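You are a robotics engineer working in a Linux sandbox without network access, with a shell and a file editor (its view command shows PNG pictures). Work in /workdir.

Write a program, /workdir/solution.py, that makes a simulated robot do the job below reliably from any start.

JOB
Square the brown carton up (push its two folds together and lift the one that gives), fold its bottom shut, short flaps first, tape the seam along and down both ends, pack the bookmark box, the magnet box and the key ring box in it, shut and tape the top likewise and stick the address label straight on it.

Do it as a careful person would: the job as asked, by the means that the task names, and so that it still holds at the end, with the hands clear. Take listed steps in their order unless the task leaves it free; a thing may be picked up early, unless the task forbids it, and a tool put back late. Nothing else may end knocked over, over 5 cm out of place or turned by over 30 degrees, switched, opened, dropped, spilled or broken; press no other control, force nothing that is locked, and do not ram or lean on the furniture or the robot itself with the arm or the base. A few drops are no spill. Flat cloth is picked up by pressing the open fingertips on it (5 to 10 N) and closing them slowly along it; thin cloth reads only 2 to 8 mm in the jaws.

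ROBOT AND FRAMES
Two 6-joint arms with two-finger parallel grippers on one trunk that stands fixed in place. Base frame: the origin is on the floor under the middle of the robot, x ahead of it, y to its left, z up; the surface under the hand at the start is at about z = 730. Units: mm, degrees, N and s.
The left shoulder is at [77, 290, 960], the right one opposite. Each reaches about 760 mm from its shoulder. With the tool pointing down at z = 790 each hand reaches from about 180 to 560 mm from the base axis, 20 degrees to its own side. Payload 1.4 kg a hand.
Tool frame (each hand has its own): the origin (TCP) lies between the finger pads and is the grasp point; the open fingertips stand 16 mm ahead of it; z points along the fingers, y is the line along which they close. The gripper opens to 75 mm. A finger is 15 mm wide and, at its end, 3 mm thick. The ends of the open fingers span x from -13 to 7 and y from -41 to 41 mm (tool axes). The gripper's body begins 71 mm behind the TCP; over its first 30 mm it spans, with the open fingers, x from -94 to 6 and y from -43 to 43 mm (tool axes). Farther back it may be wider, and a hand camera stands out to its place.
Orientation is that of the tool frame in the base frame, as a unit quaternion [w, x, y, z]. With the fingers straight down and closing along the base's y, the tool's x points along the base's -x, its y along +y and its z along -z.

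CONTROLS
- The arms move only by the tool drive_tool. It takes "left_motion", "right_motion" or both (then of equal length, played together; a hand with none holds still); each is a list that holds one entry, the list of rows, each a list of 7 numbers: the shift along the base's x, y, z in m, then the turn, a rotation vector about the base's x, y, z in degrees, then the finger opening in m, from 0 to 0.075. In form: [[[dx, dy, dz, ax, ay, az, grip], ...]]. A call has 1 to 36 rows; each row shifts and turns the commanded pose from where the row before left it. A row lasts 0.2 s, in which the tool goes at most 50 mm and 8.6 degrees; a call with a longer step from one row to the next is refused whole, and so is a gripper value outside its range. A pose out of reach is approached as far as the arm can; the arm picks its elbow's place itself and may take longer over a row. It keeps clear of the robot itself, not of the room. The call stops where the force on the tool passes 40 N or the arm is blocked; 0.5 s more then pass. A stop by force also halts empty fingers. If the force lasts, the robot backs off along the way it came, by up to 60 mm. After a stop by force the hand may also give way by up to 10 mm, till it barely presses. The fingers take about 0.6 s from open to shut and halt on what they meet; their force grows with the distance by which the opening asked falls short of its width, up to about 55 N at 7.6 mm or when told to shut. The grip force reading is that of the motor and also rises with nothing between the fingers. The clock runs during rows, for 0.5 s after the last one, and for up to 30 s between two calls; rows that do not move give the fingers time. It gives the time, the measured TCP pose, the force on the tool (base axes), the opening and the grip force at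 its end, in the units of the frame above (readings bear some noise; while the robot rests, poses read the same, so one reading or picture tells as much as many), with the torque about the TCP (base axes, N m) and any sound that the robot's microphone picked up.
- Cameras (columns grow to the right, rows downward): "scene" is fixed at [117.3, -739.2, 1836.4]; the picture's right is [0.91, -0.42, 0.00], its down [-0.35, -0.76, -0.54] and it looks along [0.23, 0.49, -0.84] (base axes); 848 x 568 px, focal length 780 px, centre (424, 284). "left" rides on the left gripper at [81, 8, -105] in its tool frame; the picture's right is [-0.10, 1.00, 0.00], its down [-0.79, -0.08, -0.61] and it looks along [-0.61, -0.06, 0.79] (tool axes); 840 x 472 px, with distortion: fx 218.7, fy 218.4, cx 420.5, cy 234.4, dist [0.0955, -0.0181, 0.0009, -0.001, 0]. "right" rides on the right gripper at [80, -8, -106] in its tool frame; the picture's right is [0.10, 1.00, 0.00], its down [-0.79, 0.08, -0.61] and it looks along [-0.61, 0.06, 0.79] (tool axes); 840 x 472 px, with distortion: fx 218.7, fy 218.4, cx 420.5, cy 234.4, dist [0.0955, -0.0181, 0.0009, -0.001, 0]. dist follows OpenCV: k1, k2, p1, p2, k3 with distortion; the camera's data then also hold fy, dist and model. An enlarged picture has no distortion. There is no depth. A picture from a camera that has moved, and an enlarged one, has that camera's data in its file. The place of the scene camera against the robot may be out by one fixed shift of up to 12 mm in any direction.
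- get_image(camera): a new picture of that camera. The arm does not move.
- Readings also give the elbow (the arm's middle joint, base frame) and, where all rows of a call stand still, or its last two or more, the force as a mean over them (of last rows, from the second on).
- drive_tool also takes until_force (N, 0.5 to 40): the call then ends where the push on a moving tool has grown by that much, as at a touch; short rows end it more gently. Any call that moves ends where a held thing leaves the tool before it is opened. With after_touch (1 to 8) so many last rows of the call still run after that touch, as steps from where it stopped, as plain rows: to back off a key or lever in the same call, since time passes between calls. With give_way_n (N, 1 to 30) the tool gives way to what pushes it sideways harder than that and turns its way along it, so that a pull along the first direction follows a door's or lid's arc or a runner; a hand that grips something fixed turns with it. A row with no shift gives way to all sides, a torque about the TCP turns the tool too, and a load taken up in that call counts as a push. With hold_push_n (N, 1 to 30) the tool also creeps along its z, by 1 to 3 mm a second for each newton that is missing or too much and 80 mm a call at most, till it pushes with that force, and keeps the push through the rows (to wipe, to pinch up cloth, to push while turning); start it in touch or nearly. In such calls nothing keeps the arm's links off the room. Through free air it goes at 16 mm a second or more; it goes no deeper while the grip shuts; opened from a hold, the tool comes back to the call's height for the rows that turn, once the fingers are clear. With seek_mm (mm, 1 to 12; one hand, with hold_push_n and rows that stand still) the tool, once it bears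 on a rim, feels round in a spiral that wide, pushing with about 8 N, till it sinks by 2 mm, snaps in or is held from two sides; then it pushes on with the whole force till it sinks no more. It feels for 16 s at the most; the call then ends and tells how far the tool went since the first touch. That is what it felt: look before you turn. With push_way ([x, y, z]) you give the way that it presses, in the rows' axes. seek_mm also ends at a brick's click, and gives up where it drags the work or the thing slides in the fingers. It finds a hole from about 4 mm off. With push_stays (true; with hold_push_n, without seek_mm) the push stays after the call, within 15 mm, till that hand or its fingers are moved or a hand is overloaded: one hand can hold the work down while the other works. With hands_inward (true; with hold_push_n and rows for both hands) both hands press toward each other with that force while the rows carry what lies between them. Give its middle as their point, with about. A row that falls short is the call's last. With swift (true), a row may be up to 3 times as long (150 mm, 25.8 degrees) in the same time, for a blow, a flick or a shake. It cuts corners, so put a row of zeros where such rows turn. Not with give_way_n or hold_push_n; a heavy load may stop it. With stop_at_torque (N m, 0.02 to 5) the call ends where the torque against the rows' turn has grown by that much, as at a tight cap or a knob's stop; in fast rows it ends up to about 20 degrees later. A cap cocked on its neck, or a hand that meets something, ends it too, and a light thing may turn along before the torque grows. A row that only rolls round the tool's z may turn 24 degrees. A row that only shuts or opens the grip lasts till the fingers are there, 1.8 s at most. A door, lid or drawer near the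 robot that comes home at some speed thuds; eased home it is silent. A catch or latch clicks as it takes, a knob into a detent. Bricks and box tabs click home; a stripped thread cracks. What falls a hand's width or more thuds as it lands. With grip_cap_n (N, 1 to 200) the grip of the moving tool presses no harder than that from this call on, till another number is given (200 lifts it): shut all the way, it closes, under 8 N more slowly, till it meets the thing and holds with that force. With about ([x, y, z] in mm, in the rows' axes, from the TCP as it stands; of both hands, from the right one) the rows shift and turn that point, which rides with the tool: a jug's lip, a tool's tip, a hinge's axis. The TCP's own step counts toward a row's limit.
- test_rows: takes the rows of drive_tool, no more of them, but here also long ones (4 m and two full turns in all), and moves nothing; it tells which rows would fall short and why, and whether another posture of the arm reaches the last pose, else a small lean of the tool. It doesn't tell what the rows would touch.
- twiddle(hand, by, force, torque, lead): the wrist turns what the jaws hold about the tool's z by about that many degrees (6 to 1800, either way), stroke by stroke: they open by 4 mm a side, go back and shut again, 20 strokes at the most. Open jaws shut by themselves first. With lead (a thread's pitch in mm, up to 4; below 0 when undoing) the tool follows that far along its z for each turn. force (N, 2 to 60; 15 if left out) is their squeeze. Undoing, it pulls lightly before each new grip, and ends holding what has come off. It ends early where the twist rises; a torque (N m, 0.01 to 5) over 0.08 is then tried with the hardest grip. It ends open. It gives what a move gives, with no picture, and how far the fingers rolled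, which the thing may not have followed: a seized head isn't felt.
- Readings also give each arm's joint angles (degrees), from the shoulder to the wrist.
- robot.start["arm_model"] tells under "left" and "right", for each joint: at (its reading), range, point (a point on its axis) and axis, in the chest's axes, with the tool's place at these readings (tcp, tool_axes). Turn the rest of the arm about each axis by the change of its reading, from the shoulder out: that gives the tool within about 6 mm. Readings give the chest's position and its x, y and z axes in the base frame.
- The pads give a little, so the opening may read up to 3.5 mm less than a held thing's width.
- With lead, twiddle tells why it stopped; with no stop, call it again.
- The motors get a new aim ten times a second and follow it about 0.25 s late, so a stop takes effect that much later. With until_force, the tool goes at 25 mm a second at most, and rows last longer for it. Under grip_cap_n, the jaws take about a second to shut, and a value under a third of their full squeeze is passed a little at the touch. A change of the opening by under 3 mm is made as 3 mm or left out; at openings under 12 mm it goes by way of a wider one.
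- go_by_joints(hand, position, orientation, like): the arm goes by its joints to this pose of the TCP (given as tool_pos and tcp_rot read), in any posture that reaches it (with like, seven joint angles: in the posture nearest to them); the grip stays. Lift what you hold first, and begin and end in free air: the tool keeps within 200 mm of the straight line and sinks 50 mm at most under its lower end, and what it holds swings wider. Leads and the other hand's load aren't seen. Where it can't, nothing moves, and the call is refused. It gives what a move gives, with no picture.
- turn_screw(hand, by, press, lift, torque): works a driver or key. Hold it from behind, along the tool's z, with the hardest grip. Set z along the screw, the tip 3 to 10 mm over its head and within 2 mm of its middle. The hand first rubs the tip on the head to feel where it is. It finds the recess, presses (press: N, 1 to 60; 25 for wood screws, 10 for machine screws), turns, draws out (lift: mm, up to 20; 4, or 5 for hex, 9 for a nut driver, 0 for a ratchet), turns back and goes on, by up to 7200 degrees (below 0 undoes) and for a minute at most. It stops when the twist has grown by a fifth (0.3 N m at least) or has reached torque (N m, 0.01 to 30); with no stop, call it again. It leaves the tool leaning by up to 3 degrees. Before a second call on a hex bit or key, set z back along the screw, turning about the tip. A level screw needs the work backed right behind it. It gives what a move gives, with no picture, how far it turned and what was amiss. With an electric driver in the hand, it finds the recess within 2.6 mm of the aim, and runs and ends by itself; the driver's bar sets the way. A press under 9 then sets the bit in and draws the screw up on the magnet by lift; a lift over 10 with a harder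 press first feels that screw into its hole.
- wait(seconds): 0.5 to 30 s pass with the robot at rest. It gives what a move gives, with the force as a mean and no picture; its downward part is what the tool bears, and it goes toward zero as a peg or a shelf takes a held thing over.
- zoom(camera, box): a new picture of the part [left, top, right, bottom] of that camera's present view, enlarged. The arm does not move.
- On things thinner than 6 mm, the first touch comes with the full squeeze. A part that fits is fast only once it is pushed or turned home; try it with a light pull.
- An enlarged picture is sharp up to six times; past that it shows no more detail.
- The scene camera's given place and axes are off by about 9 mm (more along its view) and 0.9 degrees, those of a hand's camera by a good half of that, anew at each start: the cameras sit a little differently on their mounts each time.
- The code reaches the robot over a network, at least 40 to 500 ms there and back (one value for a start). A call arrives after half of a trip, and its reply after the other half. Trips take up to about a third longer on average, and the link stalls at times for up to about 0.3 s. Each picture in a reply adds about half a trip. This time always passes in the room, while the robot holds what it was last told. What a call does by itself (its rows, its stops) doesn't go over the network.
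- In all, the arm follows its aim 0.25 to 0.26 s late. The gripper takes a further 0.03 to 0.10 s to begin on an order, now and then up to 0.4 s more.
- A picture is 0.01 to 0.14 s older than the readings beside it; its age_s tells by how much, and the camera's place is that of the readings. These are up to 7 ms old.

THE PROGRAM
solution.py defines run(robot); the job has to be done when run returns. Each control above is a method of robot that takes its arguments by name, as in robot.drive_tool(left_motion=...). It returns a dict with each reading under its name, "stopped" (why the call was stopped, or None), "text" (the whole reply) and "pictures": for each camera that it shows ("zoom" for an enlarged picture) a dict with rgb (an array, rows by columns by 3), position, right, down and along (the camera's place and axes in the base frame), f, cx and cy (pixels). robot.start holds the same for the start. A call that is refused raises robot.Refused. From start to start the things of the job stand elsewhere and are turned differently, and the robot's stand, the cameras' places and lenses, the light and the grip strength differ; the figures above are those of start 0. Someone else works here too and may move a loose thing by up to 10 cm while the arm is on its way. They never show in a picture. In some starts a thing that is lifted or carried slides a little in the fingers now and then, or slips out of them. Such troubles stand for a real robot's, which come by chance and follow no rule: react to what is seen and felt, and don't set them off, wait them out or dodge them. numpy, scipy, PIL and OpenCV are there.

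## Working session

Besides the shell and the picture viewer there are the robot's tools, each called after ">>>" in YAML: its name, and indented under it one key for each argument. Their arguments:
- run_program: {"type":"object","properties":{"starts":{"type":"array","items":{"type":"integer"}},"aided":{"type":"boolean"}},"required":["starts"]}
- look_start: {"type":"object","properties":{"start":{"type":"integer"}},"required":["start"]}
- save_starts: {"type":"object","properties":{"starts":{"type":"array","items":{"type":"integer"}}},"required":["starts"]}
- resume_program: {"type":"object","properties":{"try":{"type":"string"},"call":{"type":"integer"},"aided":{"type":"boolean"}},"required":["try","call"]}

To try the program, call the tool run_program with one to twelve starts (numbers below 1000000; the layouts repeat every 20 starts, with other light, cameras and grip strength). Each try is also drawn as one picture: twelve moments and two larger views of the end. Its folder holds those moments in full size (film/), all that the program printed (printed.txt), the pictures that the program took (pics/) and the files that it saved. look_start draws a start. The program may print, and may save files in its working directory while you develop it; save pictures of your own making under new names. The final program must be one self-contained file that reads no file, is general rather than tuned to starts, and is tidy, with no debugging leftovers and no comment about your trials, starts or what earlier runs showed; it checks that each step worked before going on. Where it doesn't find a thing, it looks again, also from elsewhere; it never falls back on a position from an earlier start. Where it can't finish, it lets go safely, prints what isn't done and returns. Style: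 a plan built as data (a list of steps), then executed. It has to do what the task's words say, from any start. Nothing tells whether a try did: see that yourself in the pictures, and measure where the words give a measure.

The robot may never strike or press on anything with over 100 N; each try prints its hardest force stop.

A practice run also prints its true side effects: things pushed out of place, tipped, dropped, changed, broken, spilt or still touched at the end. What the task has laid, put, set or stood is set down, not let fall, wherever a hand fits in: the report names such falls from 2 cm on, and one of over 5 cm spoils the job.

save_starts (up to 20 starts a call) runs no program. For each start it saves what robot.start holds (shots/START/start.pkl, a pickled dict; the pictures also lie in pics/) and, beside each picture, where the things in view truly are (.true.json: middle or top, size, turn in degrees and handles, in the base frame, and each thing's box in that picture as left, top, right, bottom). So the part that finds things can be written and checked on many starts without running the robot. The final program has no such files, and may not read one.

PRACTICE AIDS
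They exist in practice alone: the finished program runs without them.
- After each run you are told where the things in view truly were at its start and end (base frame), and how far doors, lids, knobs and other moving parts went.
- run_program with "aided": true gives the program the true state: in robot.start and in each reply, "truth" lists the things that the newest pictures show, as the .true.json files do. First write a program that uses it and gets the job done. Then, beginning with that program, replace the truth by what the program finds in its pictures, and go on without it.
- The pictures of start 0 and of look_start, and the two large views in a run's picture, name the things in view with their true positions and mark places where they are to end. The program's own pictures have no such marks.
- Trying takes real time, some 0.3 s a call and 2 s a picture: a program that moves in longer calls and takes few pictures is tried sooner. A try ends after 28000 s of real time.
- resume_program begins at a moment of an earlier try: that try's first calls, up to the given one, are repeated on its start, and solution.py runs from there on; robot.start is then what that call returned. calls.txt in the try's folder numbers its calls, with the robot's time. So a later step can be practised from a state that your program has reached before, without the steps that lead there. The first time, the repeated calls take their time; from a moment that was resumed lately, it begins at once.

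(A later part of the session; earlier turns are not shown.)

>>> run_program:
  starts: [1,5,15,18,19,17,3,4]
  aided: true

```text
start 1: the program ran to its end; ended at 305 s after 154 calls; force stops 0; side effects: none; picture: runs/091_start1/film.png
truly, at the start (base frame, mm): brown carton middle [322.0, -190.0, 732.0], turned -129.0 degrees; bookmark box middle [321.0, 203.0, 742.0], turned 0.0 degrees; brown carton inside top [287.0, -162.0, 813.0], turned -129.0 degrees; magnet box middle [349.0, 119.0, 746.0], turned -173.0 degrees; key ring box middle [222.0, 60.0, 744.0], turned 163.0 degrees; address label middle [515.0, 87.0, 805.0], turned -108.0 degrees; brown carton left wall middle [341.0, -167.0, 738.0], turned to 2.0 degrees (shut 90.0, open 0.0); brown carton left top flap middle [409.0, -221.0, 738.0], turned to 0.0 degrees (shut 90.0, open 0.0); brown carton front top flap middle [393.0, -247.0, 732.0], turned to 0.0 degrees (shut 90.0, open 0.0); brown carton back wall middle [222.0, -315.0, 741.0], turned to 178.0 degrees (shut 90.0, open 0.0); brown carton left bottom flap middle [272.0, -112.0, 738.0], turned to 0.0 degrees (shut 90.0, open 0.0); brown carton front bottom flap middle [251.0, -133.0, 732.0], turned to 0.0 degrees (shut 90.0, open 0.0); brown carton back top flap middle [293.0, -372.0, 741.0], turned to 0.0 degrees (shut 90.0, open 0.0); brown carton right wall middle [203.0, -339.0, 735.0], turned to 2.0 degrees (shut 90.0, open 0.0); brown carton back bottom flap middle [151.0, -258.0, 741.0], turned to 0.0 degrees (shut 90.0, open 0.0); brown carton right top flap middle [271.0, -393.0, 735.0], turned to -0.0 degrees (shut 90.0, open 0.0)
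truly, at the end (base frame, mm): brown carton middle [322.0, -190.0, 732.0], turned -129.0 degrees; bookmark box middle [321.0, 203.0, 742.0], turned 0.0 degrees; magnet box middle [477.0, 223.0, 746.0], turned 179.0 degrees; key ring box middle [234.0, 315.0, 774.0], turned -180.0 degrees; address label middle [515.0, 87.0, 805.0], turned -108.0 degrees; chipboard gift tag middle [190.0, 590.0, 761.0], turned -7.0 degrees; brown carton right top flap middle [271.0, -393.0, 735.0], turned to -0.0 degrees (shut 90.0, open 0.0); brown carton back top flap middle [293.0, -372.0, 741.0], turned to 0.0 degrees (shut 90.0, open 0.0); brown carton right wall middle [203.0, -339.0, 735.0], turned to 2.0 degrees (shut 90.0, open 0.0); brown carton back wall middle [222.0, -315.0, 741.0], turned to 178.0 degrees (shut 90.0, open 0.0); teal tape gun middle [358.0, -611.0, 759.0], turned 12.0 degrees; brown carton back bottom flap middle [151.0, -258.0, 741.0], turned to 0.0 degrees (shut 90.0, open 0.0)
truly, parts that move: brown carton left wall turns from 90 (shut) to 0 (open) degrees: 2 at the start, 2 to 2 on the way, 2 at the end; brown carton left top flap turns from 90 (shut) to 0 (open) degrees: 0 at the start, 0 to 0 on the way, 0 at the end; brown carton front top flap turns from 90 (shut) to 0 (open) degrees: 0 at the start, 0 to 0 on the way, 0 at the end; brown carton back wall turns from 90 (shut) to 0 (open) degrees: 178 at the start, 178 to 178 on the way, 178 at the end; brown carton left bottom flap turns from 90 (shut) to 0 (open) degrees: 0 at the start, 0 to 0 on the way, 0 at the end; brown carton front bottom flap turns from 90 (shut) to 0 (open) degrees: 0 at the start, 0 to 0 on the way, 0 at the end; brown carton back top flap turns from 90 (shut) to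 0 (open) degrees: 0 at the start, 0 to 0 on the way, 0 at the end; brown carton right wall turns from 90 (shut) to 0 (open) degrees: 2 at the start, 2 to 2 on the way, 2 at the end

start 5: the program ran to its end; ended at 505 s after 240 calls; force stops 0; side effects: none; picture: runs/091_start5/film.png
truly, at the start (base frame, mm): brown carton middle [334.0, -268.0, 732.0], turned -97.0 degrees; bookmark box middle [234.0, -16.0, 742.0], turned 101.0 degrees; brown carton inside top [290.0, -263.0, 813.0], turned -97.0 degrees; magnet box middle [324.0, -22.0, 746.0], turned 102.0 degrees; key ring box middle [281.0, 121.0, 744.0], turned 172.0 degrees; address label middle [431.0, 93.0, 805.0], turned -87.0 degrees; brown carton left wall middle [338.0, -239.0, 738.0], turned to 2.0 degrees (shut 90.0, open 0.0); brown carton front bottom flap middle [243.0, -257.0, 732.0], turned to 0.0 degrees (shut 90.0, open 0.0); brown carton left bottom flap middle [251.0, -227.0, 738.0], turned to 0.0 degrees (shut 90.0, open 0.0); brown carton back wall middle [313.0, -427.0, 741.0], turned to 178.0 degrees (shut 90.0, open 0.0); brown carton left top flap middle [425.0, -250.0, 738.0], turned to 0.0 degrees (shut 90.0, open 0.0); brown carton back bottom flap middle [223.0, -415.0, 741.0], turned to 0.0 degrees (shut 90.0, open 0.0); brown carton front top flap middle [425.0, -280.0, 732.0], turned to 0.0 degrees (shut 90.0, open 0.0); brown carton right wall middle [309.0, -457.0, 735.0], turned to 2.0 degrees (shut 90.0, open 0.0); brown carton back top flap middle [404.0, -439.0, 741.0], turned to 0.0 degrees (shut 90.0, open 0.0); brown carton right bottom flap middle [223.0, -446.0, 735.0], turned to -0.0 degrees (shut 90.0, open 0.0)
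truly, at the end (base frame, mm): brown carton middle [382.0, -156.0, 732.0], turned -90.0 degrees; bookmark box middle [270.0, 264.0, 772.0], turned 180.0 degrees; brown carton inside top [337.0, -156.0, 813.0], turned -90.0 degrees; magnet box middle [242.0, 349.0, 776.0], turned 180.0 degrees; key ring box middle [281.0, 121.0, 744.0], turned 172.0 degrees; address label middle [431.0, 93.0, 805.0], turned -87.0 degrees; chipboard gift tag middle [240.0, 540.0, 761.0], turned -7.0 degrees; kitchen scale tare button middle [265.0, 624.0, 779.0], slid to -0.0 (shut 0.0, open 2.0); kitchen scale middle [210.0, 710.0, 769.0], turned 0.0 degrees; teal tape gun middle [342.0, -660.0, 759.0], turned 35.0 degrees; brown carton right bottom flap middle [295.0, -346.0, 735.0], turned to 0.2 degrees (shut 90.0, open 0.0); brown carton back bottom flap middle [291.0, -315.0, 741.0], turned to 0.0 degrees (shut 90.0, open 0.0); brown carton right wall middle [382.0, -346.0, 735.0], turned to 2.0 degrees (shut 90.0, open 0.0); brown carton back wall middle [382.0, -315.0, 741.0], turned to 178.0 degrees (shut 90.0, open 0.0); ink pad middle [-50.0, 670.0, 768.0], turned 90.0 degrees; brown carton right top flap middle [470.0, -346.0, 735.0], turned to 0.7 degrees (shut 90.0, open 0.0)
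truly, parts that move: brown carton left wall turns from 90 (shut) to 0 (open) degrees: 2 at the start, 2 to 2 on the way, 2 at the end; brown carton front bottom flap turns from 90 (shut) to 0 (open) degrees: 0 at the start, 0 to 1.5 on the way, 1 at the end; brown carton left bottom flap turns from 90 (shut) to 0 (open) degrees: 0 at the start, -1.1 to 0.4 on the way, -0.9 at the end; brown carton back wall turns from 90 (shut) to 0 (open) degrees: 178 at the start, 178 to 178 on the way, 178 at the end; brown carton left top flap turns from 90 (shut) to 0 (open) degrees: 0 at the start, -0.3 to 0 on the way, -0.3 at the end; brown carton back bottom flap turns from 90 (shut) to 0 (open) degrees: 0 at the start, 0 to 2.8 on the way, 0 at the end; brown carton front top flap turns from 90 (shut) to 0 (open) degrees: 0 at the start, 0 to 0.4 on the way, 0.4 at the end; brown carton right wall turns from 90 (shut) to 0 (open) degrees: 2 at the start, 2 to 2 on the way, 2 at the end

start 15: the program ran to its end; ended at 957 s after 481 calls; force stops 0; side effects: none; picture: runs/091_start15/film.png
truly, at the start (base frame, mm): brown carton middle [500.0, -220.0, 732.0], turned -90.0 degrees; bookmark box middle [479.0, 127.0, 742.0], turned 170.0 degrees; brown carton inside top [455.0, -220.0, 813.0], turned -90.0 degrees; magnet box middle [533.0, -39.0, 746.0], turned -101.0 degrees; key ring box middle [432.0, 20.0, 744.0], turned 178.0 degrees; address label middle [675.0, 20.0, 805.0], turned -90.0 degrees; chipboard gift tag middle [390.0, 540.0, 761.0], turned -7.0 degrees; kitchen scale tare button middle [415.0, 624.0, 779.0], slid to -0.0 (shut 0.0, open 2.0); chipboard gift tag middle [220.0, 540.0, 761.0], turned 6.0 degrees; kitchen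 scale middle [360.0, 710.0, 769.0], turned 0.0 degrees; brown carton left bottom flap middle [413.0, -190.0, 738.0], turned to 0.0 degrees (shut 90.0, open 0.0); brown carton front bottom flap middle [409.0, -220.0, 732.0], turned to 0.0 degrees (shut 90.0, open 0.0); brown carton left wall middle [500.0, -190.0, 738.0], turned to 2.0 degrees (shut 90.0, open 0.0); brown carton back bottom flap middle [409.0, -380.0, 741.0], turned to 0.0 degrees (shut 90.0, open 0.0); brown carton right bottom flap middle [413.0, -410.0, 735.0], turned to -0.0 degrees (shut 90.0, open 0.0); brown carton back wall middle [500.0, -380.0, 741.0], turned to 178.0 degrees (shut 90.0, open 0.0)
truly, at the end (base frame, mm): brown carton middle [384.0, -180.0, 861.0], turned -37.0 degrees; bookmark box middle [479.0, 127.0, 742.0], turned 170.0 degrees; brown carton inside top [433.0, -115.0, 906.0], turned -37.0 degrees; magnet box middle [650.0, 159.0, 746.0], turned -1.0 degrees; key ring box middle [329.0, 157.0, 744.0], turned -90.0 degrees; address label middle [675.0, 20.0, 805.0], turned -90.0 degrees; brown carton right wall middle [524.0, -184.0, 861.0], turned to 88.2 degrees (shut 90.0, open 0.0); brown carton right bottom flap middle [493.0, -158.0, 908.0], turned to 90.0 degrees (shut 90.0, open 0.0); brown carton right top flap middle [524.0, -184.0, 774.0], turned to -0.0 degrees (shut 90.0, open 0.0); brown carton front bottom flap middle [408.0, -147.0, 912.0], turned to 90.2 degrees (shut 90.0, open 0.0); brown carton back bottom flap middle [462.0, -85.0, 912.0], turned to 90.3 degrees (shut 90.0, open 0.0); brown carton back wall middle [487.0, -52.0, 861.0], turned to 91.8 degrees (shut 90.0, open 0.0); brown carton left bottom flap middle [378.0, -74.0, 908.0], turned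 to 90.0 degrees (shut 90.0, open 0.0); brown carton front top flap middle [384.0, -179.0, 770.0], turned to 0.7 degrees (shut 90.0, open 0.0); brown carton back top flap middle [487.0, -53.0, 770.0], turned to 0.7 degrees (shut 90.0, open 0.0); brown carton left wall middle [346.0, -48.0, 861.0], turned to 88.2 degrees (shut 90.0, open 0.0)
truly, parts that move: kitchen scale tare button slides from 0 (shut) to 2 (open) mm: -0 at the start, -0 to -0 on the way, -0 at the end; brown carton left bottom flap turns from 90 (shut) to 0 (open) degrees: 0 at the start, 0 to 127.4 on the way, 90 at the end; brown carton front bottom flap turns from 90 (shut) to 0 (open) degrees: 0 at the start, -2.2 to 90.3 on the way, 90.2 at the end; brown carton left wall turns from 90 (shut) to 0 (open) degrees: 2 at the start, 2 to 135 on the way, 88.2 at the end; brown carton back bottom flap turns from 90 (shut) to 0 (open) degrees: 0 at the start, -6 to 90.3 on the way, 90.3 at the end; brown carton right bottom flap turns from 90 (shut) to 0 (open) degrees: -0 at the start, -0.8 to 131.4 on the way, 90 at the end; brown carton back wall turns from 90 (shut) to 0 (open) degrees: 178 at the start, 45 to 178 on the way, 91.8 at the end; brown carton right wall turns from 90 (shut) to 0 (open) degrees: 2 at the start, 2 to 135 on the way, 88.2 at the end

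start 18: the program ran to its end; ended at 442 s after 221 calls; force stops 0; side effects: none; picture: runs/091_start18/film.png
truly, at the start (base frame, mm): brown carton middle [329.0, -267.0, 732.0], turned -84.0 degrees; bookmark box middle [264.0, 142.0, 742.0], turned -30.0 degrees; brown carton inside top [285.0, -271.0, 813.0], turned -84.0 degrees; magnet box middle [403.0, -23.0, 746.0], turned 31.0 degrees; key ring box middle [253.0, -82.0, 744.0], turned 53.0 degrees; address label middle [554.0, -7.0, 805.0], turned -65.0 degrees; brown carton back wall middle [345.0, -426.0, 741.0], turned to 178.0 degrees (shut 90.0, open 0.0); brown carton back bottom flap middle [254.0, -435.0, 741.0], turned to 0.0 degrees (shut 90.0, open 0.0); brown carton back top flap middle [436.0, -417.0, 741.0], turned to 0.0 degrees (shut 90.0, open 0.0); brown carton left wall middle [326.0, -237.0, 738.0], turned to 2.0 degrees (shut 90.0, open 0.0); brown carton front bottom flap middle [238.0, -276.0, 732.0], turned to 0.0 degrees (shut 90.0, open 0.0); brown carton front top flap middle [420.0, -257.0, 732.0], turned to 0.0 degrees (shut 90.0, open 0.0); brown carton left bottom flap middle [239.0, -245.0, 738.0], turned to 0.0 degrees (shut 90.0, open 0.0); brown carton left top flap middle [413.0, -228.0, 738.0], turned to 0.0 degrees (shut 90.0, open 0.0); teal tape gun middle [368.0, -621.0, 759.0], turned 2.0 degrees; leaflet middle [651.0, -356.0, 863.0], turned -93.0 degrees
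truly, at the end (base frame, mm): brown carton middle [391.0, -93.0, 772.0], turned -81.0 degrees; bookmark box middle [270.0, 169.0, 742.0], turned 1.0 degrees; brown carton inside top [327.0, -106.0, 838.0], turned -81.0 degrees; magnet box middle [435.0, 169.0, 746.0], turned 0.0 degrees; key ring box middle [226.0, 266.0, 774.0], turned 0.0 degrees; teal tape gun middle [370.0, -618.0, 759.0], turned 35.0 degrees; brown carton back bottom flap middle [326.0, -264.0, 749.0], turned to 0.2 degrees (shut 90.0, open 0.0); brown carton back wall middle [412.0, -252.0, 775.0], turned to 178.0 degrees (shut 90.0, open 0.0)
truly, parts that move: brown carton back wall turns from 90 (shut) to 0 (open) degrees: 178 at the start, 178 to 178 on the way, 178 at the end; brown carton back bottom flap turns from 90 (shut) to 0 (open) degrees: 0 at the start, 0 to 1.9 on the way, 0.2 at the end; brown carton back top flap turns from 90 (shut) to 0 (open) degrees: 0 at the start, 0 to 0 on the way, 0 at the end; brown carton left wall turns from 90 (shut) to 0 (open) degrees: 2 at the start, 2 to 2 on the way, 2 at the end; brown carton front bottom flap turns from 90 (shut) to 0 (open) degrees: 0 at the start, 0 to 1.1 on the way, 0.4 at the end; brown carton front top flap turns from 90 (shut) to 0 (open) degrees: 0 at the start, 0 to 0.4 on the way, 0.4 at the end; brown carton left bottom flap turns from 90 (shut) to 0 (open) degrees: 0 at the start, -0.7 to 0.4 on the way, -0.7 at the end; brown carton left top flap turns from 90 (shut) to 0 (open) degrees: 0 at the start, 0 to 0 on the way, -0 at the end

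start 19: the program ran to its end; ended at 714 s after 341 calls; force stops 0; side effects: none; picture: runs/091_start19/film.png
truly, at the start (base frame, mm): bookmark box middle [525.0, 237.0, 742.0], turned -41.0 degrees; brown carton inside top [489.0, -94.0, 813.0], turned -119.0 degrees; magnet box middle [525.0, 88.0, 746.0], turned -44.0 degrees; key ring box middle [384.0, 143.0, 744.0], turned 32.0 degrees; address label middle [690.0, 153.0, 805.0], turned -67.0 degrees; brown carton back bottom flap middle [370.0, -211.0, 741.0], turned to 0.0 degrees (shut 90.0, open 0.0); brown carton right bottom flap middle [358.0, -239.0, 735.0], turned to -0.0 degrees (shut 90.0, open 0.0); brown carton front bottom flap middle [448.0, -71.0, 732.0], turned to 0.0 degrees (shut 90.0, open 0.0); brown carton back wall middle [449.0, -256.0, 741.0], turned to 178.0 degrees (shut 90.0, open 0.0); brown carton left bottom flap middle [466.0, -47.0, 738.0], turned to 0.0 degrees (shut 90.0, open 0.0); brown carton right wall middle [434.0, -282.0, 735.0], turned to 2.0 degrees (shut 90.0, open 0.0); brown carton left wall middle [542.0, -90.0, 738.0], turned to 2.0 degrees (shut 90.0, open 0.0); brown carton back top flap middle [529.0, -300.0, 741.0], turned to 0.0 degrees (shut 90.0, open 0.0); brown carton right top flap middle [511.0, -325.0, 735.0], turned to -0.0 degrees (shut 90.0, open 0.0); brown carton front top flap middle [607.0, -161.0, 732.0], turned to 0.0 degrees (shut 90.0, open 0.0); brown carton left top flap middle [619.0, -133.0, 738.0], turned to 0.0 degrees (shut 90.0, open 0.0)
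truly, at the end (base frame, mm): brown carton middle [363.0, -160.0, 861.0], turned -41.0 degrees; bookmark box middle [525.0, 237.0, 742.0], turned -41.0 degrees; brown carton inside top [417.0, -98.0, 906.0], turned -41.0 degrees; magnet box middle [345.0, 255.0, 746.0], turned 0.0 degrees; key ring box middle [384.0, 143.0, 744.0], turned 32.0 degrees; address label middle [690.0, 153.0, 805.0], turned -67.0 degrees; brown carton right wall middle [503.0, -174.0, 861.0], turned to 87.9 degrees (shut 90.0, open 0.0); brown carton right bottom flap middle [473.0, -146.0, 908.0], turned to 90.0 degrees (shut 90.0, open 0.0); brown carton right top flap middle [503.0, -174.0, 774.0], turned to -0.2 degrees (shut 90.0, open 0.0); brown carton front bottom flap middle [390.0, -129.0, 912.0], turned to 90.2 degrees (shut 90.0, open 0.0); brown carton back bottom flap middle [448.0, -71.0, 912.0], turned to 90.3 degrees (shut 90.0, open 0.0); brown carton back wall middle [475.0, -40.0, 861.0], turned to 92.1 degrees (shut 90.0, open 0.0); brown carton front top flap middle [363.0, -160.0, 770.0], turned to -0.1 degrees (shut 90.0, open 0.0); rubber stamp middle [90.0, 635.0, 797.0], turned 0.0 degrees; brown carton left bottom flap middle [365.0, -54.0, 908.0], turned to 90.0 degrees (shut 90.0, open 0.0); chipboard gift tag middle [220.0, 640.0, 761.0], turned 6.0 degrees
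truly, parts that move: brown carton back bottom flap turns from 90 (shut) to 0 (open) degrees: 0 at the start, -9.8 to 90.3 on the way, 90.3 at the end; brown carton right bottom flap turns from 90 (shut) to 0 (open) degrees: -0 at the start, -0.4 to 129.8 on the way, 90 at the end; brown carton front bottom flap turns from 90 (shut) to 0 (open) degrees: 0 at the start, -6 to 90.3 on the way, 90.2 at the end; brown carton back wall turns from 90 (shut) to 0 (open) degrees: 178 at the start, 45 to 178 on the way, 92.1 at the end; brown carton left bottom flap turns from 90 (shut) to 0 (open) degrees: 0 at the start, 0 to 126.1 on the way, 90 at the end; brown carton right wall turns from 90 (shut) to 0 (open) degrees: 2 at the start, 2 to 135 on the way, 87.9 at the end; brown carton left wall turns from 90 (shut) to 0 (open) degrees: 2 at the start, 2 to 135 on the way, 87.9 at the end; brown carton back top flap turns from 90 (shut) to 0 (open) degrees: 0 at the start, -1 to 3 on the way, 0.9 at the end

start 17: the program ran to its end; ended at 712 s after 373 calls; force stops 0; side effects: none; picture: runs/091_start17/film.png
truly, at the start (base frame, mm): brown carton middle [469.0, -199.0, 732.0], turned -77.0 degrees; bookmark box middle [562.0, 94.0, 742.0], turned 78.0 degrees; brown carton inside top [426.0, -209.0, 813.0], turned -77.0 degrees; magnet box middle [446.0, 3.0, 746.0], turned -178.0 degrees; key ring box middle [364.0, 123.0, 744.0], turned 138.0 degrees; address label middle [676.0, 40.0, 805.0], turned -53.0 degrees; brown carton left bottom flap middle [377.0, -190.0, 738.0], turned to 0.0 degrees (shut 90.0, open 0.0); brown carton front bottom flap middle [380.0, -220.0, 732.0], turned to 0.0 degrees (shut 90.0, open 0.0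); brown carton back bottom flap middle [416.0, -376.0, 741.0], turned to 0.0 degrees (shut 90.0, open 0.0); brown carton left wall middle [462.0, -170.0, 738.0], turned to 2.0 degrees (shut 90.0, open 0.0); brown carton right bottom flap middle [426.0, -404.0, 735.0], turned to -0.0 degrees (shut 90.0, open 0.0); brown carton back wall middle [505.0, -355.0, 741.0], turned to 178.0 degrees (shut 90.0, open 0.0); brown carton right wall middle [512.0, -385.0, 735.0], turned to 2.0 degrees (shut 90.0, open 0.0); brown carton left top flap middle [548.0, -150.0, 738.0], turned to 0.0 degrees (shut 90.0, open 0.0); brown carton front top flap middle [558.0, -179.0, 732.0], turned to 0.0 degrees (shut 90.0, open 0.0); brown carton back top flap middle [594.0, -335.0, 741.0], turned to 0.0 degrees (shut 90.0, open 0.0)
truly, at the end (base frame, mm): brown carton middle [358.0, -161.0, 861.0], turned -43.0 degrees; brown carton inside top [414.0, -101.0, 906.0], turned -43.0 degrees; key ring box middle [281.0, 316.0, 774.0], turned -180.0 degrees; address label middle [676.0, 40.0, 805.0], turned -53.0 degrees; brown carton right wall middle [498.0, -179.0, 861.0], turned to 87.6 degrees (shut 90.0, open 0.0); brown carton right bottom flap middle [469.0, -150.0, 908.0], turned to 90.0 degrees (shut 90.0, open 0.0); brown carton front bottom flap middle [386.0, -131.0, 912.0], turned to 90.2 degrees (shut 90.0, open 0.0); brown carton right top flap middle [498.0, -179.0, 774.0], turned to 0.1 degrees (shut 90.0, open 0.0); brown carton back bottom flap middle [447.0, -75.0, 912.0], turned to 90.3 degrees (shut 90.0, open 0.0); brown carton back wall middle [474.0, -45.0, 861.0], turned to 92.4 degrees (shut 90.0, open 0.0); chipboard gift tag middle [170.0, 590.0, 761.0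], turned 6.0 degrees; brown carton front top flap middle [358.0, -161.0, 770.0], turned to -0.3 degrees (shut 90.0, open 0.0); brown carton left bottom flap middle [363.0, -56.0, 908.0], turned to 90.0 degrees (shut 90.0, open 0.0); leaflet middle [804.0, -316.0, 863.0], turned -96.0 degrees; chipboard gift tag middle [340.0, 590.0, 761.0], turned -7.0 degrees; brown carton back top flap middle [474.0, -46.0, 770.0], turned to 1.0 degrees (shut 90.0, open 0.0)
truly, parts that move: brown carton left bottom flap turns from 90 (shut) to 0 (open) degrees: 0 at the start, -0.1 to 129.5 on the way, 90 at the end; brown carton front bottom flap turns from 90 (shut) to 0 (open) degrees: 0 at the start, -0.1 to 90.3 on the way, 90.2 at the end; brown carton back bottom flap turns from 90 (shut) to 0 (open) degrees: 0 at the start, -5.4 to 90.3 on the way, 90.3 at the end; brown carton left wall turns from 90 (shut) to 0 (open) degrees: 2 at the start, 2 to 135 on the way, 87.6 at the end; brown carton right bottom flap turns from 90 (shut) to 0 (open) degrees: -0 at the start, -0.1 to 131.9 on the way, 90 at the end; brown carton back wall turns from 90 (shut) to 0 (open) degrees: 178 at the start, 45 to 178 on the way, 92.4 at the end; brown carton right wall turns from 90 (shut) to 0 (open) degrees: 2 at the start, 2 to 135 on the way, 87.6 at the end; brown carton left top flap turns from 90 (shut) to 0 (open) degrees: 0 at the start, 0 to 0 on the way, 0 at the end

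start 3: the program ran to its end; ended at 628 s after 369 calls; force stops 0; side effects: none; picture: runs/091_start3/film.png
truly, at the start (base frame, mm): brown carton middle [402.0, -186.0, 732.0], turned -97.0 degrees; bookmark box middle [434.0, 128.0, 742.0], turned 64.0 degrees; brown carton inside top [358.0, -180.0, 813.0], turned -97.0 degrees; magnet box middle [391.0, -8.0, 746.0], turned 178.0 degrees; key ring box middle [268.0, 52.0, 744.0], turned 111.0 degrees; address label middle [547.0, 83.0, 805.0], turned -87.0 degrees; brown carton front bottom flap middle [312.0, -175.0, 732.0], turned to 0.0 degrees (shut 90.0, open 0.0); brown carton left bottom flap middle [319.0, -145.0, 738.0], turned to 0.0 degrees (shut 90.0, open 0.0); brown carton left wall middle [406.0, -156.0, 738.0], turned to 2.0 degrees (shut 90.0, open 0.0); brown carton back bottom flap middle [292.0, -333.0, 741.0], turned to 0.0 degrees (shut 90.0, open 0.0); brown carton back wall middle [383.0, -345.0, 741.0], turned to 178.0 degrees (shut 90.0, open 0.0); brown carton right bottom flap middle [292.0, -364.0, 735.0], turned to -0.0 degrees (shut 90.0, open 0.0); brown carton right wall middle [379.0, -375.0, 735.0], turned to 2.0 degrees (shut 90.0, open 0.0); brown carton left top flap middle [493.0, -167.0, 738.0], turned to 0.0 degrees (shut 90.0, open 0.0); brown carton front top flap middle [493.0, -197.0, 732.0], turned to 0.0 degrees (shut 90.0, open 0.0); brown carton back top flap middle [474.0, -356.0, 741.0], turned to 0.0 degrees (shut 90.0, open 0.0)
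truly, at the end (base frame, mm): brown carton middle [367.0, -144.0, 861.0], turned -41.0 degrees; bookmark box middle [272.0, 219.0, 742.0], turned -180.0 degrees; brown carton inside top [421.0, -83.0, 906.0], turned -41.0 degrees; magnet box middle [435.0, 219.0, 746.0], turned -180.0 degrees; key ring box middle [227.0, 315.0, 774.0], turned -180.0 degrees; address label middle [547.0, 83.0, 805.0], turned -87.0 degrees; brown carton right wall middle [508.0, -158.0, 861.0], turned to 87.6 degrees (shut 90.0, open 0.0); brown carton right bottom flap middle [478.0, -130.0, 908.0], turned to 90.0 degrees (shut 90.0, open 0.0); leaflet middle [678.0, -315.0, 863.0], turned -83.0 degrees; brown carton right top flap middle [508.0, -158.0, 774.0], turned to -0.0 degrees (shut 90.0, open 0.0); brown carton front bottom flap middle [394.0, -114.0, 912.0], turned to 90.2 degrees (shut 90.0, open 0.0); brown carton back bottom flap middle [453.0, -56.0, 912.0], turned to 90.3 degrees (shut 90.0, open 0.0); brown carton back wall middle [479.0, -25.0, 861.0], turned to 92.4 degrees (shut 90.0, open 0.0); brown carton front top flap middle [367.0, -144.0, 770.0], turned to 0.0 degrees (shut 90.0, open 0.0); brown carton left bottom flap middle [368.0, -39.0, 908.0], turned to 90.0 degrees (shut 90.0, open 0.0); brown carton back top flap middle [479.0, -26.0, 770.0], turned to 0.9 degrees (shut 90.0, open 0.0)
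truly, parts that move: brown carton front bottom flap turns from 90 (shut) to 0 (open) degrees: 0 at the start, -1.2 to 90.3 on the way, 90.2 at the end; brown carton left bottom flap turns from 90 (shut) to 0 (open) degrees: 0 at the start, 0 to 125.8 on the way, 90 at the end; brown carton left wall turns from 90 (shut) to 0 (open) degrees: 2 at the start, 2 to 135 on the way, 87.6 at the end; brown carton back bottom flap turns from 90 (shut) to 0 (open) degrees: 0 at the start, -11.6 to 90.3 on the way, 90.3 at the end; brown carton back wall turns from 90 (shut) to 0 (open) degrees: 178 at the start, 45 to 178 on the way, 92.4 at the end; brown carton right bottom flap turns from 90 (shut) to 0 (open) degrees: -0 at the start, -1.2 to 130.8 on the way, 90 at the end; brown carton right wall turns from 90 (shut) to 0 (open) degrees: 2 at the start, 2 to 135 on the way, 87.6 at the end; brown carton left top flap turns from 90 (shut) to 0 (open) degrees: 0 at the start, 0 to 1.3 on the way, 1 at the end

start 4: the program ran to its end; ended at 849 s after 447 calls; force stops 1, the hardest at 48 N; side effects: none; picture: runs/091_start4/film.png
truly, at the start (base frame, mm): brown carton middle [379.0, -208.0, 732.0], turned -102.0 degrees; bookmark box middle [258.0, 106.0, 742.0], turned -116.0 degrees; brown carton inside top [336.0, -199.0, 813.0], turned -102.0 degrees; magnet box middle [443.0, 44.0, 746.0], turned 67.0 degrees; key ring box middle [224.0, -41.0, 744.0], turned 67.0 degrees; address label middle [553.0, 64.0, 805.0], turned -77.0 degrees; brown carton left bottom flap middle [300.0, -161.0, 738.0], turned to 0.0 degrees (shut 90.0, open 0.0); brown carton left wall middle [386.0, -179.0, 738.0], turned to 2.0 degrees (shut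 90.0, open 0.0); brown carton front bottom flap middle [290.0, -189.0, 732.0], turned to 0.0 degrees (shut 90.0, open 0.0); chipboard gift tag middle [240.0, 540.0, 761.0], turned -7.0 degrees; kitchen scale tare button middle [265.0, 624.0, 779.0], slid to -0.0 (shut 0.0, open 2.0); brown carton back bottom flap middle [256.0, -345.0, 741.0], turned to 0.0 degrees (shut 90.0, open 0.0); brown carton back wall middle [345.0, -365.0, 741.0], turned to 178.0 degrees (shut 90.0, open 0.0); brown carton left top flap middle [471.0, -197.0, 738.0], turned to 0.0 degrees (shut 90.0, open 0.0); brown carton front top flap middle [468.0, -228.0, 732.0], turned to 0.0 degrees (shut 90.0, open 0.0); brown carton right bottom flap middle [254.0, -376.0, 735.0], turned to -0.0 degrees (shut 90.0, open 0.0)
truly, at the end (base frame, mm): brown carton middle [421.0, -122.0, 732.0], turned -109.0 degrees; bookmark box middle [283.0, 170.0, 742.0], turned 180.0 degrees; magnet box middle [447.0, 167.0, 746.0], turned -150.0 degrees; key ring box middle [223.0, 265.0, 774.0], turned 0.0 degrees; address label middle [554.0, 65.0, 805.0], turned -77.0 degrees; chipboard gift tag middle [240.0, 540.0, 761.0], turned -7.0 degrees; teal tape gun middle [344.0, -660.0, 759.0], turned 34.0 degrees; brown carton right bottom flap middle [302.0, -198.0, 814.0], turned to -0.4 degrees (shut 90.0, open 0.0); brown carton right wall middle [384.0, -227.0, 814.0], turned to 90.3 degrees (shut 90.0, open 0.0); brown carton right top flap middle [467.0, -256.0, 814.0], turned to 0.0 degrees (shut 90.0, open 0.0)
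truly, parts that move: brown carton left bottom flap turns from 90 (shut) to 0 (open) degrees: 0 at the start, -1 to 5.2 on the way, -0.2 at the end; brown carton left wall turns from 90 (shut) to 0 (open) degrees: 2 at the start, 2 to 135 on the way, 90.3 at the end; brown carton front bottom flap turns from 90 (shut) to 0 (open) degrees: 0 at the start, -4.8 to 1.4 on the way, 0.1 at the end; kitchen scale tare button slides from 0 (shut) to 2 (open) mm: -0 at the start, -0 to -0 on the way, -0 at the end; brown carton back bottom flap turns from 90 (shut) to 0 (open) degrees: 0 at the start, -1.3 to 8.5 on the way, -1.1 at the end; brown carton back wall turns from 90 (shut) to 0 (open) degrees: 178 at the start, 45 to 178 on the way, 89.7 at the end; brown carton left top flap turns from 90 (shut) to 0 (open) degrees: 0 at the start, -0.9 to 5.3 on the way, 1.4 at the end; brown carton front top flap turns from 90 (shut) to 0 (open) degrees: 0 at the start, -4.3 to 1.2 on the way, 0.3 at the end
```

```bash
cd /workdir/dev; ./S 91; for s in 15 19 17 3; do ./R 091_start$s 8 4 27; done
```

```text
091_start1: last step 2 FAILED cpu 47 rej 32
    Trying to lay the tape gun ready: the tape gun can't be found.
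    Trying to lay the tape gun ready: the tape gun can't be found.
    Trying to lay the tape gun ready: the tape gun can't be found.
    Trying to lay the tape gun ready: the tape gun can't be found.
091_start15: last step 9 done cpu 50 rej 4
    Trying to fold the bottom's long flaps: the long flaps are not held down.
    Trying to check the bottom's tape: tape is missing on the left end.
091_start17: last step 9 done cpu 52 rej 1
    Trying to set the boxes aside: the fingers met something beside the bookmark box.
    About to set the boxes aside: the bookmark box has moved.
091_start18: last step 3 FAILED cpu 109 rej 21
    Trying to square the carton up: the carton can't be found.
    Trying to square the carton up: the carton can't be found.
    Trying to square the carton up: the carton can't be found.
    Trying to square the carton up: the carton can't be found.
091_start19: last step 9 done cpu 46 rej 0
    About to set the boxes aside: the magnet box has moved.
    About to set the boxes aside: the magnet box has moved.
091_start3: last step 9 done cpu 52 rej 4
091_start4: last step 4 FAILED cpu 102 rej 6
    Trying to square the carton up: the carton's folds do not give.
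    Trying to square the carton up: stopped in row 4 (right hand): the force on the tool passed its limit at 48 N (the readings are from after the stop).
    Trying to stand it bottom up: there is no room to stand the carton.
    Trying to stand it bottom up: there is no room to stand the carton.
    Trying to stand it bottom up: there is no room to stand the carton.
    Trying to stand it bottom up: there is no room to stand the carton.
091_start5: last step 3 FAILED cpu 83 rej 10
    Trying to square the carton up: left hand out of reach, approached as far as the arm can: row 28 (row 28: the arm would meet the robot's body.
    Trying to square the carton up: left hand out of reach, approached as far as the arm can: row 28 (row 28: the arm would meet the robot's body.
    Trying to square the carton up: left hand out of reach, approached as far as the arm can: row 28 (row 28: the arm would meet the robot's body.
    Trying to square the carton up: left hand out of reach, approached as far as the arm can: row 28 (row 28: the arm would meet the robot's body.
3,-130,-39 -1,-113,-42:r 0,-114,-27:r 1,-114,-9:r c3,-116,6 c5,-111,12 c5,-110,13 c6,-107,17 -2,-95,16:r 0,-58,16:r -2,-20,17:r -1,16,16:r -2,45,17:r -2,62,17:r -2,84,16:r 1,102,15:r 0,118,15:r 3,149,7 1,133,6 2,134,-10 -7,116,-13:r -4,116,-24 -3,116,-41 3,139,-43 
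2,-129,-40 1,-121,-40:r 0,-121,-28:r 0,-121,-9:r c3,-123,5 c7,-117,11 c9,-114,16 c12,-105,18 6,-90,15:r -3,-61,15:r -2,-21,15:r -2,16,17:r 0,43,16:r,rip -3,65,16:r -2,84,15:r 0,102,14:r 0,129,3 1,144,1 2,132,3 -1,129,-9 -4,116,-12:r -3,116,-24:r -4,116,-40:r 2,140,-45 
2,-127,-40 3,-119,-40:r 1,-119,-25:r 0,-119,-11:r c4,-121,6 c7,-116,12 c7,-114,13 c10,-109,18 4,-90,15:r -2,-60,16:r 0,-25,17:r 1,15,18:r -1,43,17:r -3,62,16:r -3,84,14:r,rip 0,102,13 4,128,5 5,145,4 0,131,2 -1,130,-9 -3,120,-11:r -3,120,-23:r -2,119,-41:r -1,141,-45 
2,-130,-40 0,-116,-39:r 1,-116,-27:r 0,-116,-8:r c5,-117,6 c7,-113,11 c8,-111,14 c9,-107,17 5,-89,15:r -2,-60,16:r -2,-22,16:r 1,15,17:r -1,47,16:r,rip -1,61,16 0,82,15:r 1,101,14:r 3,120,14:r 3,150,4 0,135,3 0,132,-10 -2,119,-12:r -2,119,-24 -2,119,-40:r 0,140,-43 
```

```bash
cd /workdir/dev; ./T 091_start15 8 | grep -E "load|see"; ./T 091_start15 8 | grep -E "roll|lay" | sed -n 17,32p | cut -c1-120;  ./R 091_start15 9 21 29; python3 - <<'E'
from off import *
import re
L=open(rundir('091_start15')+'/log.txt').read().split('== 8 ')[1]; p=int(re.findall(r'see tape p(\d+)',L)[-1]); q=int(re.findall(r'load tape p(\d+)',L)[0])
g=obj('091_start15',f'fit{p:03d}')['fit'].thing; ims=[]
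for v in shots('091_start15',[p-1,p]):
    P=np.array([[g.at(x/3,y/3,25) for x in range(0,540)] for y in range(210,-270,-1)]); ims.append(v.sample(v.rgb,P)[0])
save(tile(ims,2))
E
```

```text
  see tape p72 m0.82/1134 [462,-622,759] y35 err[-8,-4,0] -1.3 
  see tape p73 m0.69/972 [464,-623,759] y35 err[-6,-5,0] -0.7 
  load tape p75 shift[-2.6, -1.6, -2.8] turn[1.3, 0.7, 0.4] err[-8, -3, 6] -11.9
#354 roll/m R[-2,84,16] F[1,-1,1] g22  >> heard: rip
#355 roll/m R[1,102,15] F[-1,0,2] g22  >> heard: rip
#356 lay_tape/m L[481,-71,922] F[0,1,0] g0 
#357 lay_tape/m L[485,-71,906] F[0,0,17] g0 d[-33,32,-45] 
#358 roll/m R[0,118,15] F[1,-1,-1] g22  >> heard: rip
#359 roll/m R[3,149,7] F[0,-1,-4] g22 
#360 roll/m R[1,133,6] F[1,-1,-4] g22 
#361 roll/m R[2,134,-10] F[-2,0,-3] g22 
#362 roll/m R[-7,116,-13] F[-4,4,-6] g22 d[7,-16,9] c[432,-108,861] w88 b:90,90,90,90 t:0,0,0,2 >> heard: rip
#363 roll/m R[-4,116,-24] F[-5,3,-3] g22 
#364 roll/m R[-3,116,-41] F[-4,3,-3] g22 
#365 roll/m R[3,139,-43] F[0,-1,-4] g22 
#366 lay_tape/m L[484,-69,984] F[1,-1,1] g0 
#368 roll/m R[2,156,-41] F[0,0,-5] g22 
#369 roll/m R[1,175,-39] F[0,0,-6] g22 
#370 roll/m R[2,191,-39] F[1,1,-4] g22 
1,134,3 -1,131,-9 -3,120,-12:r -3,120,-26:r -4,120,-42:r 3,141,-43 1,159,-40 2,176,-40 4,190,-39 
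```

View /workdir/w/a.png

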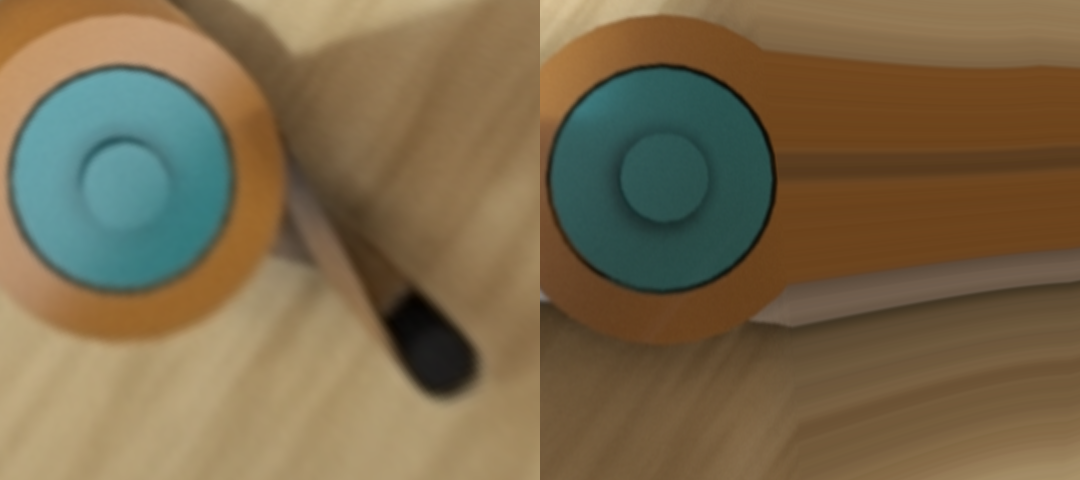

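```bash
cd /workdir/dev; for r in 091_start15 091_start19 091_start17 091_start3 090_start13 090_start14; do echo $r; ./T $r 7 | grep "see carton" | tail -1;  ./T $r 8 | grep -oE "^#[0-9]+ [a-z_]+|c\[[-0-9,]+\]" | grep -B1 "^c" | tr '\n' ' ' | sed 's/-- //g'; echo; ./T $r 9 | grep "see carton" | head -1; done; ./T 091_start15 7 | tail -32 | cut -c1-130
```

```text
091_start15
  see carton p71 m0.67/2912 [428,-97,861] y45 err[0,-7,0]~2 sh87 fl[92,90,88,90] 
#351 lay_tape c[428,-91,861] #362 roll c[432,-108,861] 
  see carton p77 m0.81/2112 [428,-111,861] y49 err[-3,-3,0]~2 sh89 fl[90,90,90,90] 
091_start19
  see carton p62 m0.75/3264 [415,-92,861] y47 err[-2,1,0]~1 sh88 fl[88,90,89,107] 
#301 roll c[416,-94,861] #302 roll c[416,-94,861] #304 roll c[414,-94,862] #305 lay_tape c[416,-94,862] #306 lay_tape c[416,-94,861] #311 roll c[419,-100,861] 
  see carton p68 m0.86/2048 [417,-100,861] y48 err[-2,0,0]~1 sh88 fl[90,90,90,90] 
091_start17
  see carton p68 m0.75/3168 [417,-94,861] y47 err[2,4,0]~2 sh89 fl[89,88,90,93] 
#317 roll c[415,-97,861] #332 lay_tape c[414,-97,861] #333 roll c[414,-98,861] #343 roll c[416,-103,861] 
  see carton p74 m0.81/2240 [422,-102,861] y51 err[6,1,0]~6 sh85 fl[90,90,90,90] 
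091_start3
  see carton p65 m0.70/3472 [422,-80,861] y47 err[2,-4,0]~1 sh87 fl[90,88,89,102] 
#332 lay_tape c[420,-76,861] #338 roll c[424,-84,861] 
  see carton p72 m0.87/2112 [423,-86,861] y49 err[0,-2,0]~1 sh86 fl[90,90,90,90] 
090_start13
  see carton p65 m0.66/3120 [412,-93,861] y46 err[-1,0,0]~1 sh90 fl[92,87,89,89] 
#326 roll c[414,-92,861] #330 lay_tape c[413,-92,861] #331 lay_tape c[413,-92,861] #332 roll c[412,-92,861] #342 roll c[410,-97,861] 
  see carton p71 m0.61/1040 [409,-106,861] y45 err[-1,-9,0]~7 sh90 fl[90,90,90,90] REJECTED
090_start14
  see carton p66 m0.70/4160 [415,-100,861] y45 err[3,-2,0]~3 sh85 fl[90,88,90,88] 
#314 roll c[414,-100,861] #327 roll c[414,-100,861] #328 roll c[413,-100,861] #337 roll c[414,-105,861] 
  see carton p71 m0.56/1136 [417,-104,861] y48 err[4,1,0]~3 sh85 fl[90,90,90,90] REJECTED
  see carton p63 m0.84/1328 [435,-101,861] y48 err[2,-2,0]~2 sh88 fl[90,87,-1,104] 
#274 pinch_long/m L[283,-77,985] F[-1,1,0] g50 
#277 pinch_long/m L[320,-109,958] F[-1,1,0] g50 
#278 pinch_long/g L[321,-111,958] F[0,-1,0] g3 c[433,-98,862] w88 b:90,90,-2,90
#279 bend_long/m L[341,-91,949] F[0,2,1] g3 c[434,-98,862] w88 b:90,90,38,90
#280 leave_long/g L[343,-90,949] F[0,0,0] g34 c[434,-96,861] w88 b:90,90,30,90
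#281 leave_long/m L[320,-46,973] F[1,-1,0] g34 c[434,-96,861] w88 b:90,90,30,90
  see carton p64 m0.72/1264 [431,-100,861] y48 err[-3,-3,0]~1 sh88 fl[90,87,31,104] 
#284 press_near/m L[350,-76,989] F[1,-2,1] g40 
#287 press_near/m L[379,-48,916] F[-1,0,8] g40 d[-8,13,-11] c[434,-96,861] w88 b:90,90,90,90
#288 press_near/m L[378,-47,915] F[0,-2,7] g40 d[-12,21,-15] 
#289 press_near/m L[378,-45,914] F[0,-3,11] g40 d[-17,28,-19] 
#290 press_near/m R[501,-140,985] F[2,0,0] g0 c[435,-96,861] w88 b:90,90,90,90
#291 fold_longs/t R[472,-231,1027] F[3,1,3] g75 c[436,-96,861] w88 b:90,90,90,90
  see carton p66 m0.63/3248 [433,-99,861] y47 err[-1,-5,0]~3 sh85 fl[90,87,88,104] REJECTED
PRINT Trying to fold the bottom's long flaps: the long flaps are not held down.
#294 free_hands:3066 
#295 back_off/m L[357,-17,1008] F[0,0,-1] g40 c[430,-89,861] w88 b:89,89,53,53
#296 back_off/m R[463,-243,1074] F[-1,0,-1] g75 
  see carton p67 m0.89/1536 [429,-91,861] y43 err[0,-2,0]~3 sh90 fl[51,87,51,89] 
  see carton p68 m0.80/656 [427,-93,861] y44 err[-3,-4,0]~2 sh90 fl[50,87,55,89] 
#305 catch_far/m R[512,-122,961] F[2,1,1] g0 
#306 press_far/m R[498,-132,911] F[-1,-1,15] g0 d[-7,-11,-17] c[427,-91,861] w88 b:90,90,53,90
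  see carton p69 m0.84/1120 [425,-95,861] y44 err[-3,-4,0]~2 sh90 fl[90,90,54,90] 
#309 press_near/m L[363,-54,980] F[2,-1,1] g40 
#311 press_near/m L[377,-37,914] F[-4,3,16] g40 d[-7,8,-13] c[428,-91,861] w88 b:90,90,90,90
#312 press_near/m L[377,-36,913] F[-5,5,19] g40 d[-10,12,-16] c[428,-90,861] w88 b:90,90,90,90
#313 press_near/m L[377,-36,911] F[-4,4,21] g40 d[-14,17,-21] 
#314 press_near/m R[500,-130,985] F[-3,-1,-1] g0 
#315 fold_longs/t R[460,-230,1028] F[-2,-1,0] g75 
  see carton p71 m0.67/2912 [428,-97,861] y45 err[0,-7,0]~2 sh87 fl[92,90,88,90] 
== 7 done call 317 cpu 4
```

```bash
cd /workdir/dev; for r in 091_start15:8 091_start15:9 091_start19:8 091_start17:8 091_start3:8 090_start13:8 090_start13:9 090_start14:8 090_start14:9 090_start8:8 090_start8:19 090_start16:8 090_start0:8 090_start0:9 090_start11:8 090_start11:9 090_start9:8; do echo -n "$r "; ./T ${r%:*} ${r#*:} | grep -E "roll/m R\[-?[0-9]+,1[0-3][0-9],-(9|[1-4][0-9])\]" | head -4 | sed -E 's/^#[0-9]+ roll\/m R//; s/ g2.//; s/ [cd]\[[^]]*\]//g; s/ w[0-9]+//; s/ [bt]:[-0-9,]+//g; s/ *>> heard: rip/:r/' | tr '\n' '|'; echo; done
```

```text
091_start15:8 [2,134,-10] F[-2,0,-3] |[-7,116,-13] F[-4,4,-6]:r|[-4,116,-24] F[-5,3,-3] |[-3,116,-41] F[-4,3,-3] |
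091_start15:9 [-1,131,-9] F[-1,1,-2] |[-3,120,-12] F[-5,4,-3]:r|[-3,120,-26] F[-4,2,-3]:r|[-4,120,-42] F[-4,4,-3]:r|
091_start19:8 [-1,129,-9] F[0,0,-2] |[-4,116,-12] F[-3,3,-5]:r|[-3,116,-24] F[-3,3,-3]:r|[-4,116,-40] F[-3,3,-4]:r|
091_start17:8 [-1,130,-9] F[0,1,-4] |[-3,120,-11] F[-6,6,-3]:r|[-3,120,-23] F[-3,3,-3]:r|[-2,119,-41] F[-5,5,-3]:r|
091_start3:8 [0,132,-10] F[-1,0,-3] |[-2,119,-12] F[-4,5,-4]:r|[-2,119,-24] F[-4,1,-5] |[-2,119,-40] F[-4,3,-3]:r|
090_start13:8 [0,130,-10] F[-1,2,-4] |[-4,119,-11] F[-3,3,-4]:r|[-2,119,-26] F[-2,2,-3] |[-2,119,-41] F[-2,2,-2] |
090_start13:9 [-1,130,-10] F[0,-1,-3] |[-1,119,-12] F[-3,4,-4]:r|[-1,120,-25] F[-3,2,-2] |[-2,120,-42] F[-4,3,-3] |
090_start14:8 [0,132,-10] F[-1,1,-4] |[-2,122,-14] F[-3,4,-3]:r|[-2,122,-25] F[-3,2,-3] |[-2,121,-42] F[-3,3,-4]:r|
090_start14:9 [1,133,-12] F[0,0,-2] |[-1,124,-13] F[-3,4,-4]:r|[0,125,-26] F[-3,2,-3]:r|[-1,124,-43] F[-4,4,-3]:r|
090_start8:8 [1,136,-10] F[-2,2,-3] |[-2,121,-15] F[-4,5,-4]:r|[-2,121,-26] F[-4,2,-3]:r|[-2,122,-40] F[-4,3,-3]:r|
090_start8:19 [0,133,-13] F[0,1,-3] |[3,130,-16] F[-5,6,-4]:r|[0,129,-27] F[-4,2,-3]:r|[-2,129,-42] F[-4,3,-3]:r|
090_start16:8 [0,132,-10] F[-1,0,-3] |[0,123,-13] F[-4,4,-4]:r|[0,124,-26] F[-3,2,-3]:r|[0,124,-41] F[-2,3,-4]:r|
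090_start0:8 [1,133,-11] F[0,0,-4] |[-1,122,-12] F[-4,3,-4]:r|[-1,122,-24] F[-3,3,-2]:r|[-2,123,-43] F[-3,3,-2] |
090_start0:9 [0,131,-10] F[-2,0,-3] |[-2,121,-12] F[-4,1,-6]:r|[-2,121,-24] F[-2,2,-3]:r|[-2,122,-42] F[-3,3,-3]:r|
090_start11:8 [0,132,-12] F[1,1,-4] |[-1,123,-12] F[-3,4,-4]:r|[-1,123,-24] F[-4,2,-4]:r|[-1,123,-41] F[-2,3,-2]:r|
090_start11:9 [-1,132,-11] F[-1,0,-4] |[-1,122,-12] F[-3,1,-5]:r|[0,122,-25] F[-3,4,-4]:r|[0,123,-41] F[-3,2,-3] |
090_start9:8 [1,134,-10] F[0,2,-4] |[2,123,-14] F[-3,4,-4]:r|[0,123,-23] F[-2,2,-3] |[-2,123,-41] F[-3,2,-3]:r|
```

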